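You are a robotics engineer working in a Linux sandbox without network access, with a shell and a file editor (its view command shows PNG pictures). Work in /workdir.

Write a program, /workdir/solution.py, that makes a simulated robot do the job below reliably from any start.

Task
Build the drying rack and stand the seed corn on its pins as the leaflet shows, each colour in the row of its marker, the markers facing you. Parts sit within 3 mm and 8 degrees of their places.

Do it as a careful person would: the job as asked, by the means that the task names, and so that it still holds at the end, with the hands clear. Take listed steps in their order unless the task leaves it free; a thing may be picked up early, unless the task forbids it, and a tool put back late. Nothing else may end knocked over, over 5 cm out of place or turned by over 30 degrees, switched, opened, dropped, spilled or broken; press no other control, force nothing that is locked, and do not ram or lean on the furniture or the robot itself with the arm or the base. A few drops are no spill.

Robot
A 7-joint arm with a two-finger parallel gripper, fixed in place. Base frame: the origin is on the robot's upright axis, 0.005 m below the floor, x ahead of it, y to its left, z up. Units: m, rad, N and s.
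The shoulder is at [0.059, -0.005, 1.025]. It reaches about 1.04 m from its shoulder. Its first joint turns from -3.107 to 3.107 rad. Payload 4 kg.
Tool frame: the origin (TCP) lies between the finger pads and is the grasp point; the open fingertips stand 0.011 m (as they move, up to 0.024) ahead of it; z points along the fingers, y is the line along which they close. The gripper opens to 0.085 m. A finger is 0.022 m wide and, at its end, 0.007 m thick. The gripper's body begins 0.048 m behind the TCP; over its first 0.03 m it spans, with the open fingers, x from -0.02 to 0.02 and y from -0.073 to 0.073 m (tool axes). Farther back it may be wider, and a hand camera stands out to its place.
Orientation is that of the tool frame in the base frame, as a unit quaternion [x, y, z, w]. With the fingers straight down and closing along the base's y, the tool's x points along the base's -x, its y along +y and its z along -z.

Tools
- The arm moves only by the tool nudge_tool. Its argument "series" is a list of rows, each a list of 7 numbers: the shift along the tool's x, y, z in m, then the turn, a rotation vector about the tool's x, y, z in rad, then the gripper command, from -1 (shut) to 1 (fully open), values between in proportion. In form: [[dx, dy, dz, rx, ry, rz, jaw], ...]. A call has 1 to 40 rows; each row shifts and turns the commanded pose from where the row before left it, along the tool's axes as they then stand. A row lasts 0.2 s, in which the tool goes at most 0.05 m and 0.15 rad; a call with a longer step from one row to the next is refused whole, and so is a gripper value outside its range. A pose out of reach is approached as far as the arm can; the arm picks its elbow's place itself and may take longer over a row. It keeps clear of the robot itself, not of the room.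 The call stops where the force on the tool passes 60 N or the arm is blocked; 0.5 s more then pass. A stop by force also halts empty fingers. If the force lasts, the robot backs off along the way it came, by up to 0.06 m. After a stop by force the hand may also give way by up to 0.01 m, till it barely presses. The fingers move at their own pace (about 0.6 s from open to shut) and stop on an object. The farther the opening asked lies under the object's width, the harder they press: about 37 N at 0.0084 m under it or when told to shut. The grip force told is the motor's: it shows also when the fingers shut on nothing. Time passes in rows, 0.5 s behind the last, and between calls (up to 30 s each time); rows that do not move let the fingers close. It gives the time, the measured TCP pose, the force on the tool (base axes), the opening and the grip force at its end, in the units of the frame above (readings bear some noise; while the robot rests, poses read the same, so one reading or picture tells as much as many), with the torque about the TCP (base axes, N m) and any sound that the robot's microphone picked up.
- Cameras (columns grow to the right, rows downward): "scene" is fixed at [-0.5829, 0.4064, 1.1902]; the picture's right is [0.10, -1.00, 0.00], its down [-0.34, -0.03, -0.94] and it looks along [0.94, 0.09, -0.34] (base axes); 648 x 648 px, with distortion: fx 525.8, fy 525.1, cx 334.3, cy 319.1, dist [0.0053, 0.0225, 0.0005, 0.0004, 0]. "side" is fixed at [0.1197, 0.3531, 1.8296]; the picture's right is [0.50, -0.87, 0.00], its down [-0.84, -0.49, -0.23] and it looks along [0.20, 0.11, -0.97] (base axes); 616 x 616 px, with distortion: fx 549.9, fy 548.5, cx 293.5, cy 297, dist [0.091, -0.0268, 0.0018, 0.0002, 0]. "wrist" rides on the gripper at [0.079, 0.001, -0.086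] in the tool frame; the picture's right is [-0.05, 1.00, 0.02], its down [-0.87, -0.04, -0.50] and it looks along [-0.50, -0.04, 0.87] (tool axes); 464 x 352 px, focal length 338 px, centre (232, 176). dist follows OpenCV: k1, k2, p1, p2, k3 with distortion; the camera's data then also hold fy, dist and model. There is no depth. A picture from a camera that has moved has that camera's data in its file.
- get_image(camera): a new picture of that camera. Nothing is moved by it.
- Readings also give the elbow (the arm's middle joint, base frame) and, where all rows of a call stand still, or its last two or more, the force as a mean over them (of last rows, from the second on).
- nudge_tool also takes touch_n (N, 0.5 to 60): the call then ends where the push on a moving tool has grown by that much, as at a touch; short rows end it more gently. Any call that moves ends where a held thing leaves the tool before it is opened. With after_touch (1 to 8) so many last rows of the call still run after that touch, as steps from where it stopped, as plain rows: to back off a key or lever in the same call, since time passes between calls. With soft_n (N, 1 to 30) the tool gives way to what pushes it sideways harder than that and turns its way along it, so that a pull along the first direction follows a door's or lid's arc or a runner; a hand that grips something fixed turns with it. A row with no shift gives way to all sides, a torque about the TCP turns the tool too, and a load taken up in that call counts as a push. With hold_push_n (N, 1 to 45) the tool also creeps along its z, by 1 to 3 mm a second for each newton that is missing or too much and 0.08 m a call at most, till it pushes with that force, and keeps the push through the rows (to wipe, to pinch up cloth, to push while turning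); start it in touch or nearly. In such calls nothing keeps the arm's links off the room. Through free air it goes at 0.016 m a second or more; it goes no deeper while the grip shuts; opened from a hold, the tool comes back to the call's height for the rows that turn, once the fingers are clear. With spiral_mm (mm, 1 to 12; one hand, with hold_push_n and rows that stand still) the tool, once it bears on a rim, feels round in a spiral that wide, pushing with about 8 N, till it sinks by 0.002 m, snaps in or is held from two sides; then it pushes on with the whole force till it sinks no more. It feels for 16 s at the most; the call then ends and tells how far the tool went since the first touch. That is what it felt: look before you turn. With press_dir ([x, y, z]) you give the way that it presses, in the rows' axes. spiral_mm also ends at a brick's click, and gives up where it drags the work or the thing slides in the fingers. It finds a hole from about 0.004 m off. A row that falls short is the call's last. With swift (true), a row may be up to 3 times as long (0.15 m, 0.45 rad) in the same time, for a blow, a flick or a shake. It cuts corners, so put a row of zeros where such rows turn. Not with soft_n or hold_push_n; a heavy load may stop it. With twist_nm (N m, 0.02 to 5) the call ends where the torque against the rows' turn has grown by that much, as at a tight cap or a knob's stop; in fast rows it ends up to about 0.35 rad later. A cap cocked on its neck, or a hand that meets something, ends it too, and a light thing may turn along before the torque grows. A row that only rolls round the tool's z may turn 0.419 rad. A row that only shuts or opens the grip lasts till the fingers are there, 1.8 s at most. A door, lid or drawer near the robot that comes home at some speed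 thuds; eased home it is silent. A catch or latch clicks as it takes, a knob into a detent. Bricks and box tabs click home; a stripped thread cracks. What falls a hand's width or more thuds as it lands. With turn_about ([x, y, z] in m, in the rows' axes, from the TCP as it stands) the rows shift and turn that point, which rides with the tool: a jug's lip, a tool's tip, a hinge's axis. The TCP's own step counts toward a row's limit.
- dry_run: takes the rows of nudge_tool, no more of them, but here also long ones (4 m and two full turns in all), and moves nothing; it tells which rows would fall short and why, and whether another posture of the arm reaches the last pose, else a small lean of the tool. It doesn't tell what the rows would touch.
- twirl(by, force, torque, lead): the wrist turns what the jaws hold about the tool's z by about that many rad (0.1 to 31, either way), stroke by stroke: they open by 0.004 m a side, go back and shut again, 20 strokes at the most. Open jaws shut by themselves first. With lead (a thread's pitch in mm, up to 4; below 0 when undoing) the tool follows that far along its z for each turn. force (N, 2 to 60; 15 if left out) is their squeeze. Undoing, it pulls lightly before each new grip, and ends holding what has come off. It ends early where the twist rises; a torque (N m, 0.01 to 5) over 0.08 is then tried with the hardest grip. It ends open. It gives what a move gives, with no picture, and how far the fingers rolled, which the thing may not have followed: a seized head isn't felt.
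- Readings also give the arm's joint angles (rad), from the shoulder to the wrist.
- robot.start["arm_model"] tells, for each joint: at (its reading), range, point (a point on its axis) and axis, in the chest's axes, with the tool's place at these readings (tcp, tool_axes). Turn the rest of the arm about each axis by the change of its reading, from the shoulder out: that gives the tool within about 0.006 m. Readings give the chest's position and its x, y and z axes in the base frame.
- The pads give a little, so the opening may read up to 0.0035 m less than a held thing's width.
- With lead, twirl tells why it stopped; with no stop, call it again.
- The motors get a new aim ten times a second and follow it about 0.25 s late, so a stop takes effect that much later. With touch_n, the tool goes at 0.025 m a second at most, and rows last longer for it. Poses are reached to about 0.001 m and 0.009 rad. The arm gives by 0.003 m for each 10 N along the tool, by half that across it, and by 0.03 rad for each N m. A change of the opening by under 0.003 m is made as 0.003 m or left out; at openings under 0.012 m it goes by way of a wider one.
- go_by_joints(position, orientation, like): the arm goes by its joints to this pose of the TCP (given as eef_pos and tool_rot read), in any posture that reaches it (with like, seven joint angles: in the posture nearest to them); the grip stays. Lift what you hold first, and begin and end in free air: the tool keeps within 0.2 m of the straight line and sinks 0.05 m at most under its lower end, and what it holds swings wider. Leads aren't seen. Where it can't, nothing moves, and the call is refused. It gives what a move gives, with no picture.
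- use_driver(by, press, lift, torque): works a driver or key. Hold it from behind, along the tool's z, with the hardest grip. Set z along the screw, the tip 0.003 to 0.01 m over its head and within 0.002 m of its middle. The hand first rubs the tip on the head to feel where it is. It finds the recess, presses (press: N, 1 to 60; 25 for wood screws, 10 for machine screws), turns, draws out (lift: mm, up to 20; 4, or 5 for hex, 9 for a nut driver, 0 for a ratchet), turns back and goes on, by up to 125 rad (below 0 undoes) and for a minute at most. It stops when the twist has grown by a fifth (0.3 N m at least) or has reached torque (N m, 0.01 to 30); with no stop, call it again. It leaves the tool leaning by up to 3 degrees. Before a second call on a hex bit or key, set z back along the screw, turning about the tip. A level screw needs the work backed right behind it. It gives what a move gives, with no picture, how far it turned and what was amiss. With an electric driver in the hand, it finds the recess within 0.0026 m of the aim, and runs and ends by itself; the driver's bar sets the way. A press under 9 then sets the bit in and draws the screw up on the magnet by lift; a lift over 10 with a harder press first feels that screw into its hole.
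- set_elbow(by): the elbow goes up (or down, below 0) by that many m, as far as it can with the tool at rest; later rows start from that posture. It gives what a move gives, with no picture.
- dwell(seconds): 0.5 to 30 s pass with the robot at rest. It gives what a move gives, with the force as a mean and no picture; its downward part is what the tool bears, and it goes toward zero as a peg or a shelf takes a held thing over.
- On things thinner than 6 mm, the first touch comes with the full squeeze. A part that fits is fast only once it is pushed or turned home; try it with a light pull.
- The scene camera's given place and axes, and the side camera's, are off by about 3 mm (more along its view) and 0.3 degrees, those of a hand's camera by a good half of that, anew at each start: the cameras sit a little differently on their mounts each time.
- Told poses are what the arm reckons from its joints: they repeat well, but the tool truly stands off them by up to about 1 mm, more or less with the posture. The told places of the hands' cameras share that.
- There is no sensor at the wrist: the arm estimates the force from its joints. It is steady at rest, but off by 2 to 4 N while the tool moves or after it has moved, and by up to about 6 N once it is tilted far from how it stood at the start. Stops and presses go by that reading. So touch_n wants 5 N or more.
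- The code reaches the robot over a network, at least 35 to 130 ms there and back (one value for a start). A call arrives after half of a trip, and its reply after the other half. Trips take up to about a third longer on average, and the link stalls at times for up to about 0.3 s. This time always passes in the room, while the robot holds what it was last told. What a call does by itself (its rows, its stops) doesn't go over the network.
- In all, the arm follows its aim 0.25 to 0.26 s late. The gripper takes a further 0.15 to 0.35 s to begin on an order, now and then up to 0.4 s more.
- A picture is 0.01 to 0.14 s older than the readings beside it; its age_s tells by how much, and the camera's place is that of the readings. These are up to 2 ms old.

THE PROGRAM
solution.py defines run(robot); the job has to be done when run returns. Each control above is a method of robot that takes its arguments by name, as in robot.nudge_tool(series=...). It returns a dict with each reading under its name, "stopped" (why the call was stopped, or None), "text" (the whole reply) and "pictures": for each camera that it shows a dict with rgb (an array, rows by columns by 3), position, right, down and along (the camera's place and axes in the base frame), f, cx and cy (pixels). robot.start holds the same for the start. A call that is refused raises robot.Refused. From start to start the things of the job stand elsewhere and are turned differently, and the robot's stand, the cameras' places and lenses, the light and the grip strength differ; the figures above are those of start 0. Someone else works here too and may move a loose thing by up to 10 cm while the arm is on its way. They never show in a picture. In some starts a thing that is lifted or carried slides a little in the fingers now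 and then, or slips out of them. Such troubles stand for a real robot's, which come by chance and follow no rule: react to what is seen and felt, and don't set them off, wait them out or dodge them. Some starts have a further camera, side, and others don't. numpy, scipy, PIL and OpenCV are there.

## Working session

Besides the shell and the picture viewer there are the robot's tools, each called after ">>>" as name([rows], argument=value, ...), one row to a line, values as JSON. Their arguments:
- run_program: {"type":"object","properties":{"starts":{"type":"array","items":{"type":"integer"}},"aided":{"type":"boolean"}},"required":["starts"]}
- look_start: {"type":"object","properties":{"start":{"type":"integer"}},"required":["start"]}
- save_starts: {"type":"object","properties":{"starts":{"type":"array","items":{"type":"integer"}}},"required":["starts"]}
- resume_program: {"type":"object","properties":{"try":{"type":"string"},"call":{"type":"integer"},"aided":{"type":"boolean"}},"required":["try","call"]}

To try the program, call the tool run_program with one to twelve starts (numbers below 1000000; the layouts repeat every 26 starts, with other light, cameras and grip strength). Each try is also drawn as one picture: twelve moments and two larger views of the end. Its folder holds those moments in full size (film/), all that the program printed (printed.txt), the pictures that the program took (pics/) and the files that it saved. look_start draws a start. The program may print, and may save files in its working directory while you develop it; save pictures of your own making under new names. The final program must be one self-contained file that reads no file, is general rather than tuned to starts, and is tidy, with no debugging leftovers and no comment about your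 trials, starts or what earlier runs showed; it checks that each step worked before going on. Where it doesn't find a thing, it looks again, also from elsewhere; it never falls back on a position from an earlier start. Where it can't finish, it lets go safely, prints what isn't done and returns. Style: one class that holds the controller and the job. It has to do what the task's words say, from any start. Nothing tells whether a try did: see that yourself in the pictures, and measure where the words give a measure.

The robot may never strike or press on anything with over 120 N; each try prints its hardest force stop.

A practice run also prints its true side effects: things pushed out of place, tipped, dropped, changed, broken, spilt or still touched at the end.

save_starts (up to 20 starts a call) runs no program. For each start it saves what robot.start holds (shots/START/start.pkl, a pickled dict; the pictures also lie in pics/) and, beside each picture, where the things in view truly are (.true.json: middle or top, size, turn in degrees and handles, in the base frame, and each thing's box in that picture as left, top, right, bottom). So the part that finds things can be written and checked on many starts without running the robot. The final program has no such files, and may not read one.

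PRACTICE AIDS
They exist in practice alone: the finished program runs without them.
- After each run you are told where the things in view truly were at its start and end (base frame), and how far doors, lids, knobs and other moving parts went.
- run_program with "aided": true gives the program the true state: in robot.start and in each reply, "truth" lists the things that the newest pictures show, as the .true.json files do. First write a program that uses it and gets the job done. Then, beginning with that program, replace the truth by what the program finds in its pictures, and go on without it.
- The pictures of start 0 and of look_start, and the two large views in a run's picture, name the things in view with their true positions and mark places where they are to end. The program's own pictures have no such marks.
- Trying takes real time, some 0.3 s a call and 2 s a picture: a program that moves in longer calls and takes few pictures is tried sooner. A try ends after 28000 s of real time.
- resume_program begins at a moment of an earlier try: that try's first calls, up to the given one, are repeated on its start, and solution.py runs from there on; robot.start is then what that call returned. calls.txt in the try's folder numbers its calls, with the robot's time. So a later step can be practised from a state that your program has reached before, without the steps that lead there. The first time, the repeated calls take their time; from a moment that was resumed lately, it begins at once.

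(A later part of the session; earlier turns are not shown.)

>>> run_program(starts=[29,30], aided=true)

```text
start 29: the program ran to its end; ended at 2146 s after 1305 calls; force stops 0; side effects: none; picture: runs/008_start29/film.png
truly, at the start (base frame, m): drying rack base middle [0.418, 0.443, 0.749], turned -53.0 degrees; stepped side middle [0.161, 0.733, 0.791], turned 125.0 degrees; stepped side middle [0.185, 0.699, 0.791], turned 125.0 degrees; pin rail middle [0.216, 0.658, 0.767], turned -142.0 degrees; blue name marker middle [0.423, 0.194, 0.773], turned -41.0 degrees; blue corn ear middle [0.692, 0.312, 0.786], turned -149.0 degrees; blue corn ear middle [0.623, 0.158, 0.794], turned -98.0 degrees; blue corn ear middle [0.464, 0.242, 0.794], turned -147.0 degrees; pin rail middle [0.238, 0.629, 0.767], turned 37.0 degrees; yellow name marker middle [0.429, 0.113, 0.765], turned 109.0 degrees; yellow corn ear middle [0.631, 0.402, 0.786], turned 138.0 degrees; yellow corn ear middle [0.684, 0.118, 0.786], turned 144.0 degrees; yellow corn ear middle [0.701, 0.193, 0.794], turned 119.0 degrees; pin rail middle [0.258, 0.594, 0.767], turned -145.0 degrees; red name marker middle [0.569, 0.037, 0.765], turned -40.0 degrees; red corn ear middle [0.511, 0.149, 0.794], turned -171.0 degrees
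truly, at the end (base frame, m): drying rack base middle [0.413, 0.455, 0.749], turned -51.0 degrees; stepped side middle [0.293, 0.596, 0.759], turned 129.0 degrees; stepped side middle [0.494, 0.352, 0.806], turned -51.0 degrees; pin rail middle [0.216, 0.658, 0.767], turned -142.0 degrees; blue name marker middle [0.423, 0.194, 0.773], turned -41.0 degrees; blue corn ear middle [0.692, 0.312, 0.786], turned -149.0 degrees; blue corn ear middle [0.623, 0.158, 0.794], turned -98.0 degrees; blue corn ear middle [0.464, 0.242, 0.794], turned -147.0 degrees; pin rail middle [0.238, 0.63, 0.767], turned 37.0 degrees; yellow name marker middle [0.429, 0.113, 0.765], turned 109.0 degrees; yellow corn ear middle [0.631, 0.402, 0.786], turned 138.0 degrees; yellow corn ear middle [0.684, 0.118, 0.786], turned 144.0 degrees; yellow corn ear middle [0.701, 0.193, 0.794], turned 119.0 degrees; pin rail middle [0.493, 0.501, 0.766], turned -54.0 degrees; red name marker middle [0.569, 0.037, 0.765], turned -40.0 degrees; red corn ear middle [0.511, 0.149, 0.794], turned -171.0 degrees
Trying again: the rail slipped out of the fingers.
Trying again: the rail did not go home.
Trying again: the rail did not go home.
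Trying again: the rail did not go home.
Trying again: the rail did not go home.
Trying again: the rail did not go home.
Trying again: the rail did not go home.
Trying again: the rail did not go home.
Trying again: the rail did not go home.
Trying again: the rail did not go home.
Trying again: the rail is no longer where it was.
Trying again: the rail is no longer where it was.
Trying again: the rail is no longer where it was.
Trying again: the rail is no longer where it was.
Trying again: the fingers did not get hold of the rail.
Trying again: the fingers did not get hold of the side.
Trying again: the fingers did not get hold of the side.
Trying again: the fingers did not get hold of the side.
Trying again: the rack is no longer where it was.
Trying again: the rack is no longer where it was.
Trying again: the rack is no longer where it was.
Trying again: no side is within reach.
Trying again: no side is within reach.
Trying again: no side is within reach.
Trying again: no side is within reach.
Trying again: no side is within reach.
Not in place: side, side, rail, rail, rail, red marker, yellow marker, blue marker, red ear, red ear, red ear, yellow ear, yellow ear, yellow ear, blue ear, blue ear, blue ear

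start 30: the program ran to its end; ended at 1934 s after 1233 calls; force stops 0; side effects: none; picture: runs/008_start30/film.png
truly, at the start (base frame, m): drying rack base middle [0.383, 0.358, 0.752], turned -141.0 degrees; stepped side middle [0.14, 0.671, 0.793], turned 121.0 degrees; stepped side middle [0.161, 0.635, 0.793], turned 121.0 degrees; pin rail middle [0.178, 0.587, 0.77], turned -152.0 degrees; red name marker middle [0.697, 0.096, 0.768], turned -88.0 degrees; red corn ear middle [0.644, 0.091, 0.796], turned -178.0 degrees; red corn ear middle [0.552, 0.199, 0.796], turned -72.0 degrees; red corn ear middle [0.408, 0.061, 0.789], turned -124.0 degrees; pin rail middle [0.199, 0.562, 0.77], turned -153.0 degrees; yellow name marker middle [0.618, 0.032, 0.768], turned 112.0 degrees; yellow corn ear middle [0.561, 0.298, 0.789], turned -68.0 degrees; yellow corn ear middle [0.533, 0.089, 0.796], turned 100.0 degrees; yellow corn ear middle [0.764, 0.167, 0.789], turned 128.0 degrees; pin rail middle [0.23, 0.533, 0.77], turned -156.0 degrees; blue name marker middle [0.427, 0.11, 0.775], turned 129.0 degrees; blue corn ear middle [0.666, 0.2, 0.796], turned 46.0 degrees
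truly, at the end (base frame, m): drying rack base middle [0.359, 0.356, 0.752], turned 142.0 degrees; stepped side middle [0.257, 0.436, 0.793], turned -38.0 degrees; stepped side middle [0.461, 0.277, 0.793], turned -38.0 degrees; pin rail middle [0.194, 0.54, 0.76], turned -153.0 degrees; red name marker middle [0.697, 0.096, 0.768], turned -88.0 degrees; red corn ear middle [0.644, 0.091, 0.796], turned -178.0 degrees; red corn ear middle [0.552, 0.199, 0.796], turned -72.0 degrees; red corn ear middle [0.408, 0.061, 0.789], turned -124.0 degrees; pin rail middle [0.393, 0.4, 0.841], turned 142.0 degrees; yellow name marker middle [0.287, 0.412, 0.84], turned -38.0 degrees; yellow corn ear middle [0.383, 0.337, 0.861], turned -64.0 degrees; yellow corn ear middle [0.335, 0.374, 0.861], turned 103.0 degrees; yellow corn ear middle [0.432, 0.3, 0.861], turned -152.0 degrees; pin rail middle [0.359, 0.356, 0.818], turned 142.0 degrees; blue name marker middle [0.427, 0.11, 0.775], turned 129.0 degrees; blue corn ear middle [0.666, 0.2, 0.796], turned 46.0 degrees
Trying again: the rail did not go home.
Trying again: the rail slipped out of the fingers.
Trying again: the rail slipped out of the fingers.
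Trying again: the rail did not go home.
Trying again: the rail slipped out of the fingers.
Trying again: the yellow marker did not go home.
Trying again: the yellow marker did not go home.
Trying again: the yellow marker did not go home.
Trying again: the yellow marker did not go home.
Trying again: the yellow marker did not go home.
Not in place: rail, rail, blue marker, red marker, blue ear, blue ear, blue ear, red ear, red ear, red ear
```

```bash
cd /workdir; head -70 runs/008_start29/log.txt | cut -c1-170; wc runs/008*/log.txt
```

```text
7 11s cal 0.88 0.975 [416.2 441.4 740.6 | yaw 126.91 tilt 0.00] TRUE[-1.5  1.9  0.4] t0
21 42s   f#0 measure_base base v8 0.89 d [ 0.6  0.7 -0.1] [ 0.  0. -0.] TRUE[1.2 0.9 0.2] t0
21 42s cal 0.88 0.975 [416.8 442.3 739.8 | yaw 126.90 tilt 0.00] TRUE[ 1.2  0.8 -0.4] t0
55 89s hunt s#0 leaflet white 1 v9-24 ['0.91'] 
55 89s hunt s#1 ear red 3 v9-22 ['0.88', '0.88', '0.86'] 
55 89s hunt s#2 ear yellow 3 v9-22 ['0.82', '0.77', '0.66'] 
55 89s hunt s#3 ear blue 3 v9-22 ['0.83', '0.82', '0.74'] 
55 89s hunt s#4 side wood 2 v9-22 ['0.78', '0.78'] 
55 89s hunt s#5 rail wood 3 v9-22 ['0.85', '0.84', '0.84'] 
55 89s hunt s#6 marker red 1 v9-22 ['0.84'] 
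55 89s hunt s#7 marker yellow 1 v9-22 ['0.86'] 
55 89s hunt s#8 marker blue 1 v9-22 ['0.86'] 
58 122s   f#1 read_leaflet leaflet v25 0.95 d [-0.9  0.4  0.2] [-0.2 -0.3 -0. ] 
58 122s leaflet (('blue', 'yellow', 'red'), ('red', 'yellow', 'blue')) v25
63 127s   f#2 track_rack base v27 0.91 d [ 0.1 -0.1  0.4] [0. 0. 0.] TRUE[-1.4  0.4  0. ] t0
63 127s === FILL 0 side try 1 s#9
68 134s pick s#10 side [185.8 698.6 746.7 | yaw -145.25 tilt 0.39] cost 1.5 gap 4/36 lean 0/0 strain 0.3/0.0 [41.  0. 71.]
72 143s   f#8 pick side v30 0.83 d [-1.1  0.2 -0.2] [-0.1 -0.   0.1] TRUE[ 0.4  0.3 -1.6] t0
77 152s   held w 9.7 19.8
80 158s   f#9 see_hold side v31 0.85 d [-1.2 -0.7  0. ] [ 0.7 -0.4  0.1] TRUE[-1.4 -0.4 -1. ] t1
80 158s   f#10 track_rack base v31 0.91 d [ 0.3 -0.1  0. ] [-0.   0.   0.1] TRUE[-1.2 -0.2  0. ] t0
83 164s    >> nudge_tool {'touch_n': 8} stopped in row 10: the force on the tool changed by as much as was asked; the commanded pose now lies on the row's line, as far al
83 164s   lower short -1.0 xy [-0.2 -0. ] F [0.0, -1.2, 0.8] 
91 176s   f#11 track_rack base v33 0.92 d [-0.4  0.6 -0.4] [-0.   0.  -0.1] TRUE[-1.   0.8 -0.3] t0
91 176s   f#12 check_seat side v33 0.87 d [ 0.3  0.4 -0.8] [-0.3  0.6 -0.2] TRUE[-1. -0. -2.] t0
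91 176s   seat side ok [0.0 -0.4 -1.6 | yaw -0.20 tilt 0.46]
91 176s === FILL 1 side try 1 s#11
96 184s pick s#12 side [161.4 732.9 746.8 | yaw -145.18 tilt 0.26] cost 1.0 gap 40/19 lean 10/10 strain 0.6/0.0 [ 7.  0. 54.]
100 192s   f#16 pick side v36 0.86 d [-0.7  0.1  0.2] [ 0.1 -0.1  0.1] TRUE[ 0.2 -0.  -1.1] t0
105 202s   held w 9.7 19.8
108 209s   f#17 see_hold side v37 0.83 d [-0.5 -0.5 -0. ] [ 0.3 -0.3 -0. ] TRUE[-0.8 -0.2 -0.9] t0
108 209s   f#18 track_rack base v37 0.93 d [ 0.7 -0.6 -0.1] [-0.  -0.   0.1] TRUE[-1.  -0.5 -0.4] t0
111 214s   lower short -0.5 xy [-0.2  0.2] F [-1.3, -1.7, 6.9] 
119 226s   f#19 track_rack base v39 0.89 d [-0.7  0.1 -0.1] [-0.  -0.  -0.1] TRUE[-1.4  0.5 -0.5] t0
119 226s   f#20 check_seat side v38 0.85 d [-0.3  0.1  0.4] [-0.2  0.3  0.1] TRUE[-0.6  0.1 -0.6] t0
119 226s   seat side ok [-0.1 0.1 -0.0 | yaw -0.09 tilt 0.26]
119 226s === FILL 2 rail try 1 s#13
124 233s pick s#14 rail [258.6 593.3 750.6 | yaw 34.92 tilt 0.97] cost 0.9 gap 4/20 lean 1/0 strain 0.0/0.0 [ 0.  0. 26.]
128 240s   f#24 pick rail v42 0.86 d [ 1.2  0.2 -0.2] [ 0.   0.  -0.1] TRUE[ 1.1 -1.2  2.9] t0
133 248s   held w 17.6 20.0
135 251s   f#25 see_hold rail v43 0.89 d [0.1 0.3 0.6] [2.6 1.1 0.3] TRUE[ 1.2 -0.3  3.1] t1
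135 251s   f#26 track_rack base v43 0.93 d [0.2 0.1 0.1] [-0. -0.  0.] TRUE[-0.  -1.3 -0.4] t0
138 257s    >> nudge_tool {'touch_n': 8} stopped in row 12: the force on the tool changed by as much as was asked; the commanded pose now lies on the row's line, as far a
138 257s   lower short 2.3 xy [ 0.7 -0.6] F [0.5, -0.7, 0.2] 
146 271s   f#27 track_rack base v45 0.87 d [ 0.  -0.3 -0. ] [-0.  -0.  -0.1] TRUE[-1.4  0.3 -0.4] t0
146 271s   f#28 check_seat rail v45 0.89 d [-0.2  1.3 -0.2] [-4.6  5.6 -0.2] TRUE[-0.  -0.2  2.5] t0
146 271s   seat rail NOT SEATED [-0.3 -1.6 2.3 | yaw -0.09 tilt 7.01]
146 271s === FILL 2 rail try 2 s#15
151 276s   f#30 inspect yellow ear v47 0.66 d [-4.1 -1.1  0.2] [ 0.   1.7 -0. ] TRUE[-4.4  3.1  0.9] t0
151 276s   f#33 inspect blue marker v47 0.86 d [-0.1 -1.7 -3.2] [-0.1 -0.7 -0.5] TRUE[-2.   0.7 -2.6] t0
151 276s pick s#16 rail [371.7 408.2 775.3 | yaw -53.33 tilt 0.18] cost 0.0 gap 21/20 lean 0/0 strain 0.0/0.0 [ 0.  0. 26.]
155 285s   f#34 pick rail v48 0.84 d [ 0.5 -0.7  0. ] [0. 0. 0.] TRUE[ 1.4 -0.7  1.8] t0
160 293s   held w 17.6 19.9
162 294s   f#35 see_hold rail v49 0.86 d [ 0.3 -0.3  1.4] [ 1.1  1.3 -0.2] TRUE[ 2.  -0.4  3.5] t1
162 294s   f#36 track_rack base v49 0.93 d [-0. -0.  0.] [-0. -0.  0.] TRUE[ 0.2 -1.5 -0.4] t0
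165 300s    >> nudge_tool {'touch_n': 8} stopped in row 11: the force on the tool changed by as much as was asked; the commanded pose now lies on the row's line, as far a
165 300s   lower short 2.9 xy [ 0.5 -0.7] F [0.1, -0.4, 0.2] JAM
167 302s   f#37 see_hold rail v50 0.86 d [ 0.   0.  -0.4] [1.6 0.7 0.2] TRUE[ 1.5 -1.4  3. ] t0
167 302s   f#38 track_rack base v50 0.93 d [-0.2 -0.1  0. ] [-0.  -0.   0.1] TRUE[ 0.2 -1.7 -0.4] t0
170 308s    >> nudge_tool {'touch_n': 8} stopped in row 10: the force on the tool changed by as much as was asked; the commanded pose now lies on the row's line, as far a
170 308s   lower short 2.4 xy [0.3 0.2] F [0.5, -0.7, 1.1] 
178 322s   f#39 track_rack base v52 0.87 d [0.3 0.4 0.2] [ 0. -0.  0.] TRUE[-1.2  0.3 -0.2] t0
178 322s   f#40 check_seat rail v52 0.88 d [ 0.8  0.1 -0.5] [-4.5  6.3  0. ] TRUE[-0.4 -1.2  2.4] t0
178 322s   seat rail NOT SEATED [0.4 -1.9 1.9 | yaw -0.17 tilt 7.63]
178 322s === FILL 2 rail try 3 s#17
183 326s pick s#18 rail [371.3 408.2 775.5 | yaw -53.10 tilt 0.40] cost 0.0 gap 21/20 lean 0/0 strain 0.0/0.0 [ 0.  0. 26.]
187 335s   f#45 pick rail v55 0.85 d [ 0.3 -1.  -0.2] [ 0. -0.  0.] TRUE[ 1.4 -1.3  1.8] t0
192 343s    >> nudge_tool {} stopped in row 3: the held thing left the tool; the commanded pose is now the measured one
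192 343s PRINT Trying again: the rail slipped out of the fingers.
197 353s   f#46 track_rack base v57 0.83 d [ 0.1 -0.1  0.2] [-0. -0.  0.] TRUE[-1.2  0.2  0. ] t0
   623  11926  61012 runs/008_start29/log.txt
   640  12632  64065 runs/008_start30/log.txt
  1263  24558 125077 total
```

```bash
cd /workdir && ls && wc -l src/*.py
```

```text
core.py
dev.py
ds.py
ed.py
exp.py
exp0.py
lib0.py
mk.py
mont.py
o0
o1
pics
runs
shots
solution.py
src
start0
t.py
t_cal.py
t_col.py
t_fing.py
t_off.py
t_plan.py
tr.py
v
  196 src/00_head.py
  165 src/10_motion.py
  126 src/20_shapes.py
  219 src/30_fit.py
  129 src/40_find.py
  207 src/50_scene.py
  158 src/60_plan.py
  279 src/70_job.py
 1479 total
```

```bash
cd /workdir && cat src/00_head.py src/10_motion.py
```

```text
"""Builds the seed corn rack and stands the markers and the ears on its pins.

Poses are 4 x 4 matrices in the base frame. A part's own frame has its origin in the middle
of its foot, z up and x along its length (on a stepped side: toward the high end).
"""
from itertools import permutations, product, repeat
from types import SimpleNamespace

import cv2
import numpy as np
from scipy import ndimage
from scipy.spatial.transform import Rotation

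X, Y, Z = np.eye(3)
MM = 0.001
DEG = np.pi / 180
FINGERS_DOWN = np.diag([1.0, -1.0, -1.0])
HALF_TURN = np.diag([-1.0, -1.0, 1.0, 1.0])
# Hue, its leeway and least depth of the colours, in the plane of log(red / green) and log(green / blue).
COLOURS = {"red": (2, 36, 0.33), "yellow": (72, 26, 0.38), "blue": (-100, 50, 0.15)}

# The kit's design in mm. Its true size is this times a factor that is measured on the base.
BASE_HALF, BASE_TOP = (160, 100), 18
SLOT_X, SLOT_HALF, SLOT_FLOOR = 135, (5.5, 85.5), 8
SIDE_HALF = (85, 5)
STEP_ENDS, STEP_TOPS = (-85, -29, 29, 85), (40, 64, 88)
NOTCH_X, NOTCH_HALF, NOTCH_DEPTH = (-58, 0, 58), 9.5, 8
RAIL_HALF, RAIL_TOP, LAP_HALF, LAP_DEPTH = (152, 9), 16, 5.5, 5
PIN_X, PIN_RADIUS, PIN_TOP = (-93, -31, 31, 93), 2, 40
EAR_PROFILE = ((0, 11), (3, 13.4), (9, 15), (20, 15.8), (40, 15.3), (58, 14.3), (74, 12.8), (88, 10.2), (95, 3.8))
STEM_RADIUS, STEM_TOP, PLATE_HALF, PLATE_TOP = 9, 27, (20.7, 3.5), 51
# The turns about its x, in degrees, in which a thing can come to rest, and about its z, that leave it alike.
RESTS = {"base": (0,), "leaflet": (0,), "side": (0, 90, -90), "rail": (0, 90), "marker": (0, 101), "ear": (0, 82, 94)}
SYMMETRY = {"base": 180, "leaflet": 360, "side": 360, "rail": 180, "marker": 180, "ear": 15}

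# The leaflet is an A3 sheet on a slanted stand. Places on it are in mm from its lower left corner.
SHEET, SHEET_SLANT = (420, 300), 60 * DEG
PLAN_VIEW = ((289, 12), (400, 12), (400, 80), (289, 80))
STEP_ICONS = ([(266, 172)], [(401, 172)], [(132, 85)])
PICTURED_ROWS = ([(195, 46), (211, 42), (227, 38)], [(202, 62), (218, 58), (234, 54)], [(209, 76), (224, 73), (240, 69)])
MAT_HEIGHT = 8 * MM
KIT = ([("ear", colour, 3) for colour in COLOURS] + [("side", "wood", 2), ("rail", "wood", 3)]
       + [("marker", colour, 1) for colour in COLOURS])
SURE = 0.5
TABLE_HEIGHTS = np.arange(0.66, 0.83, 0.008)
WORK_AREA = (0.7, 0.4)
FACING = 20 * DEG

# Where the pads take a part: x, z and the part's width there in mm, the axis they close along, and a cost.
GRIP_PLACES = {"side": ((5, 40, 10, "y", 0), (42, 58, 10, "y", 0.25), (60, 58, 10, "y", 0.5)),
               "rail": ((0, 12, 18, "y", 0), (-62, 12, 18, "y", 0.8), (62, 12, 18, "y", 0.8)),
               "marker": ((0, 39, 7, "y", 0), (0, 43, 7, "y", 0.2), (0, 37, 42, "x", 0.8)),
               "ear": ((0, 44, 31, "y", 0), (0, 55, 30, "y", 0.3), (0, 66, 29, "y", 0.8))}
GRIP_DEPTH = 9 * MM
PITCHES = np.array([0, *(s * a for a in (10, 20, 30, 40, 50, 60, 75, 90, 105) for s in (1, -1))]) * DEG
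MOST_LEAN = 56 * DEG
FINGER_PLAY = 6 * MM
ENTRY_DEPTH = {"side": 10, "rail": 13, "marker": 24, "ear": 24}
HOVER = {"side": 0.04, "rail": 0.07, "marker": 0.02, "ear": 0.02}
SEARCH_STEPS = ((0, 0), (0, 0), (2, 0), (-2, 0), (0, 2), (0, -2))
MOST_TRIES = 7


def turn(vector):
    return Rotation.from_rotvec(vector).as_matrix()


def turn_of(matrix):
    return Rotation.from_matrix(matrix[:3, :3]).as_rotvec()


def pose(position=(0, 0, 0), axes=np.eye(3)):
    matrix = np.eye(4)
    matrix[:3, :3], matrix[:3, 3] = axes, position
    return matrix


def inverse(matrix):
    return pose(-matrix[:3, :3].T @ matrix[:3, 3], matrix[:3, :3].T)


def shifted(matrix, by):
    return pose(by) @ matrix


def carry(matrix, points):
    return points @ matrix[:3, :3].T + matrix[:3, 3]


def norm(vectors):
    return np.linalg.norm(vectors, axis=-1)


def unit(vectors):
    return vectors / np.maximum(norm(vectors), 1e-12)[..., None]


def heading(angle):
    return np.array([np.cos(angle), np.sin(angle), 0.0])


def bearing(vector):
    return np.arctan2(vector[1], vector[0])


def wrap(angle, period=2 * np.pi):
    return (angle + period / 2) % period - period / 2


def swing_to(direction, start=Z):
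    """The shortest turn that takes one direction to another, as a rotation vector."""
    axis = np.cross(start, direction)
    return unit(axis) * np.arctan2(norm(axis), start @ direction)


def tool_axes(yaw, swing=(0, 0, 0)):
    """Fingers down with the camera on the side given by yaw, then swung."""
    return turn(swing) @ turn(yaw * Z) @ FINGERS_DOWN


def yaw_and_swing(tool):
    swing = swing_to(tool[:3, 2], -Z)
    return bearing(turn(-swing) @ tool[:3, 0]), swing


def corners(boxes):
    """The corners of boxes, each given by its lowest and its highest corner."""
    return boxes[..., list(product((0, 1), repeat=3)), [0, 1, 2]].reshape(-1, 3)


def ring(points):
    """The segments of a closed polygon."""
    points = np.asarray(points, float)
    return list(zip(points, np.roll(points, -1, 0)))


def prism(face, depth):
    """The edges of a polygon drawn out along a vector."""
    face = np.asarray(face, float)
    return ring(face) + ring(face + depth) + list(zip(face, face + depth))


def rectangle(x, half, z):
    return [(x + i * half[0], j * half[1], z) for i, j in ((-1, -1), (1, -1), (1, 1), (-1, 1))]


def lengths(segments):
    return norm(segments[:, 1] - segments[:, 0])


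def spread(segments, counts):
    """About so many evenly spaced points on each segment, and the segments' directions there."""
    ends = np.cumsum(counts)
    marks = np.arange(0.5, np.sum(counts) - 1e-6)
    index = np.searchsorted(ends, marks)
    run = segments[index, 1] - segments[index, 0]
    return segments[index, 1] - ((ends[index] - marks) / counts[index])[:, None] * run, unit(run)


def soft(value, width):
    """A smooth step from 0 to 1 where the value passes zero."""
    return 0.5 + 0.5 * np.tanh(value / width)


def box_distance(points, boxes):
    """Signed distance of each point to the nearest of some axis-parallel boxes."""
    out = np.abs(points[..., None, :] - boxes.mean(1)) - (boxes[:, 1] - boxes[:, 0]) / 2
    return (norm(np.maximum(out, 0)) + np.minimum(out.max(-1), 0)).min(-1)


def hidden(points, eye, boxes):
    """Which points have one of the boxes between them and the eye."""
    ray = unit(eye - points)
    ray = np.where(np.abs(ray) < 1e-9, 1e-9, ray)[:, None]
    low, high = (boxes[:, 0] - points[:, None]) / ray, (boxes[:, 1] - points[:, None]) / ray
    enter, leave = np.minimum(low, high).max(-1), np.maximum(low, high).min(-1)
    return (leave - np.maximum(enter, 0) > 0.2 * MM).any(-1)


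def sample(image, pixels, outside=0.0):
    """Bilinear samples of an image at an array of (column, row)."""
    flat = np.clip(pixels.reshape(-1, 2), -9, 9999).astype(np.float32)
    count = len(flat)
    flat = np.pad(flat, ((0, 1024 - count % 1024), (0, 0))).reshape(-1, 1024, 2)
    values = cv2.remap(image, flat, None, cv2.INTER_LINEAR, borderValue=(outside,) * 4)
    return values.reshape(-1, *image.shape[2:])[:count].reshape(pixels.shape[:-1] + image.shape[2:])


def finger_tip(opening):
    """How far the fingertips stand ahead of the TCP."""
    return np.sqrt(0.05715 ** 2 - (opening / 2 - 0.0049) ** 2) + 0.0105 * opening - 0.0335


class RackBuilder:
    """Controller and job: finds the kit with the hand camera and puts it together."""

class RackBuilder:
    """Controller and job: finds the kit with the hand camera and puts it together.

    A step that goes wrong raises RuntimeError; the job then lets go, looks again and retries it."""

    def __init__(self, robot):
        self.robot = robot
        start, model = robot.start, robot.start["arm_model"]
        joints = np.array(model["point"])
        self.shoulder = np.array(start["chest position"]) + (*joints[0, :2], joints[1, 2])
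        self.upper_arm, self.forearm = norm(joints[3] - joints[1]), norm(joints[5] - joints[3])
        self.hand_length = norm(model["tcp"] - joints[5])
        self.parts, self.seats, self.failed_grasps = [], [], []
        self.base = self.leaflet = self.held = self.hold = self.floor = None
        self.note(start)
        self.jaw = 1.0
        self.table = self.tool[2, 3] - 0.15
        self.camera_fix, self.white = np.eye(4), np.full(3, 200.0)
        self.set_scale(0.96)
        self.mount = inverse(self.tool) @ self.look().told

    # ------------------------------------------------------------------ the arm

    def note(self, reading):
        self.tool = pose(reading["eef_pos"], Rotation.from_quat(reading["tool_rot"]).as_matrix())
        self.opening = reading["gripper_width"]
        self.joints = np.array(reading["joint angles"], float)
        if self.held:
            self.held.pose = self.tool @ inverse(self.hold)

    def posture(self, tool):
        """The joint angles that reach a tool pose with the elbow up, and the reach to spare."""
        wrist = tool[:3, 3] - self.hand_length * tool[:3, 2] - self.shoulder
        a, b, c = self.upper_arm, self.forearm, norm(wrist)
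        elbow = np.arccos(np.clip((c * c - a * a - b * b) / (2 * a * b), -1, 1))
        lift = np.arccos(wrist[2] / c) - np.arctan2(b * np.sin(elbow), a + b * np.cos(elbow))
        hand = turn(-(lift + elbow) * Y) @ turn(-bearing(wrist) * Z) @ tool[:3, :3]
        bend = np.arccos(np.clip(hand[2, 2], -1, 1))
        twist = bearing(hand[:, 2])
        roll = np.arctan2(hand[0, 1] - hand[1, 0], -hand[0, 0] - hand[1, 1])
        return np.array([bearing(wrist), lift, 0, elbow, -twist, bend, twist - roll]), a + b - c

    def strain(self, tool):
        """How near a tool pose is to the arm's limits: 0 is easy, 1 and more is out of reach."""
        (_, lift, _, elbow, twist, bend, roll), spare = self.posture(tool)
        return max(0, (0.06 - spare) / 0.045, (-0.1 - lift) / 0.25, (elbow - 2.15) / 0.25, (bend - 1.75) / 0.24,
                   (0.45 - bend) / 0.3, (abs(twist) - 1.4) / 0.6, (max(abs(roll), abs(twist + roll)) - 2.0) / 1.2)

    def eased(self, tool):
        """A tool pose, drawn toward the robot if it is out of reach."""
        for _ in range(25):
            if self.posture(tool)[1] > 0.02:
                break
            tool = shifted(tool, -0.01 * heading(self.azimuth(tool[:3, 3])))
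        return tool

    def azimuth(self, point):
        return bearing(point - self.shoulder)

    def line(self, start, goal, step=0.04):
        """Poses along a move, which curves round the shoulder. A large roll goes the way that
        the last joint has room for."""
        (yaw0, swing0), (yaw1, swing1) = yaw_and_swing(start), yaw_and_swing(goal)
        roll = wrap(yaw1 - yaw0)
        if abs(roll) > 20 * DEG or norm((goal - start)[:2, 3]) > 0.1:
            first, last = self.posture(start)[0], self.posture(goal)[0]
            wound = self.joints[4] + self.joints[6]
            wound += wrap(first[4] + first[6] - wound)
            wanted = last[4] + last[6] - wound + wrap(last[0] - first[0])
            roll = wanted + wrap(roll - wanted)
        arc = wrap(self.azimuth(goal[:3, 3]) - self.azimuth(start[:3, 3]))
        arm0, arm1 = start[:3, 3] - self.shoulder, turn(-arc * Z) @ (goal[:3, 3] - self.shoulder)
        length = norm(arm1 - arm0) + abs(arc) * max(norm(arm0), norm(arm1))
        count = int(np.ceil(max(1, length / step, (norm(swing1 - swing0) + abs(roll)) / 0.13)))
        return [pose(self.shoulder + turn(t * arc * Z) @ (arm0 + t * (arm1 - arm0)),
                     tool_axes(yaw0 + t * roll, swing0 + t * (swing1 - swing0)))
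                for t in np.arange(1, count + 1) / count]

    def follow(self, poses, **options):
        """Moves through poses. False if the move was stopped or fell short."""
        steps = [inverse(a) @ b for a, b in zip([self.tool] + poses, poses)]
        rows = [[float(v) for v in (*step[:3, 3], *turn_of(step), self.jaw)] for step in steps]
        for first in range(0, len(rows), 40):
            reading = self.robot.nudge_tool(series=rows[first:first + 40], **options)
            self.note(reading)
            if reading["stopped"] or "out of reach" in reading["text"]:
                return False
        return True

    def move(self, goal, step=0.04, **options):
        return self.follow(self.line(self.tool, goal, step), **options)

    def rise(self, by, step=0.02):
        return self.move(shifted(self.tool, by * Z), step)

    def grip(self, opening):
        jaw = float(np.clip(opening / 0.0425 - 1, -1, 1))
        if jaw != self.jaw:
            self.jaw = jaw
            self.follow([self.tool] * 2)

    def route(self, goal):
        """Poses up and across, at the lowest height that is clear of everything, to above a goal."""
        for level in max(self.tool[2, 3], goal[2, 3]) + np.arange(0, 0.3, 0.03):
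            up, over = (self.eased(shifted(end, (level - end[2, 3]) * Z)) for end in (self.tool, goal))
            across = self.line(up, over)
            if all(self.clearance(tool, self.opening, self.held, self.hold) > 0.02 for tool in across):
                break
        return self.line(self.tool, up) + [up] + across

    def travel(self, goal, opening=None):
        """Goes to a goal from above. The fingers take the opening before the way down."""
        for _ in range(2):
            if self.follow(self.route(goal)):
                if opening:
                    self.grip(opening)
                if np.allclose(goal[:3, 3], self.tool[:3, 3], atol=3 * MM) or self.move(goal, 0.03):
                    self.check_hold()
                    return
            self.check_hold()
            self.unwind()
        raise RuntimeError("the arm did not get to its goal")

    def unwind(self):
        """Takes the hand high up and brings the arm back to its usual posture, elbow up."""
        level = max(self.tool[2, 3], self.table + 0.36)
        self.move(self.eased(shifted(self.tool, (level - self.tool[2, 3]) * Z)))
        azimuth = self.azimuth(self.tool[:3, 3])
        home = pose((*(self.shoulder + 0.5 * heading(azimuth))[:2], level), tool_axes(azimuth))
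        try:
            self.note(self.robot.go_by_joints(position=home[:3, 3].tolist(), like=self.posture(home)[0].tolist(),
                                              orientation=Rotation.from_matrix(home[:3, :3]).as_quat().tolist()))
        except self.robot.Refused:
            self.move(home)

    def check_hold(self):
        if self.held and self.opening < 0.6 * self.held.width:
            part, self.held, self.hold = self.held, None, None
            raise RuntimeError(f"the {self.name(part)} slipped out of the fingers")

    def look(self):
        picture = self.robot.get_image(camera="wrist")["pictures"]["wrist"]
        return self.make_view(picture, self.tool, self.opening)

    def viewpoint(self, target, distance, yaw, slant=0.0):
        """The tool pose from which the camera looks at a target, slanted from straight down toward yaw."""
        along, right = np.sin(slant) * heading(yaw) - np.cos(slant) * Z, heading(yaw - np.pi / 2)
        camera = pose(target - distance * along, np.column_stack([right, np.cross(along, right), along]))
        tool = camera @ inverse(self.mount)
        return pose(tool[:3, 3], turn(turn_of(tool)))

    def look_at(self, target, distance, slant=0.0, aside=0.0):
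        """A view of a target with the fingers out of the way, as near the wanted slant as the arm likes."""
        if abs(self.joints[2]) > 0.9 or abs(self.joints[4] - self.posture(self.tool)[0][4]) > 1.5:
            self.unwind()
        yaw = self.azimuth(target)
        target = target + aside * heading(yaw + np.pi / 2)
        choices = {change: self.viewpoint(target, distance, yaw, slant + change) for change in np.arange(-0.6, 0.7, 0.15)}
        change = min(choices, key=lambda c: abs(c) + self.strain(choices[c]) + (self.clearance(choices[c], 0.085) < 0.02))
        self.travel(choices[change], 0.085)
        view = self.look()
        if self.floor:
            self.note_bare_ground(view)
        return view
```

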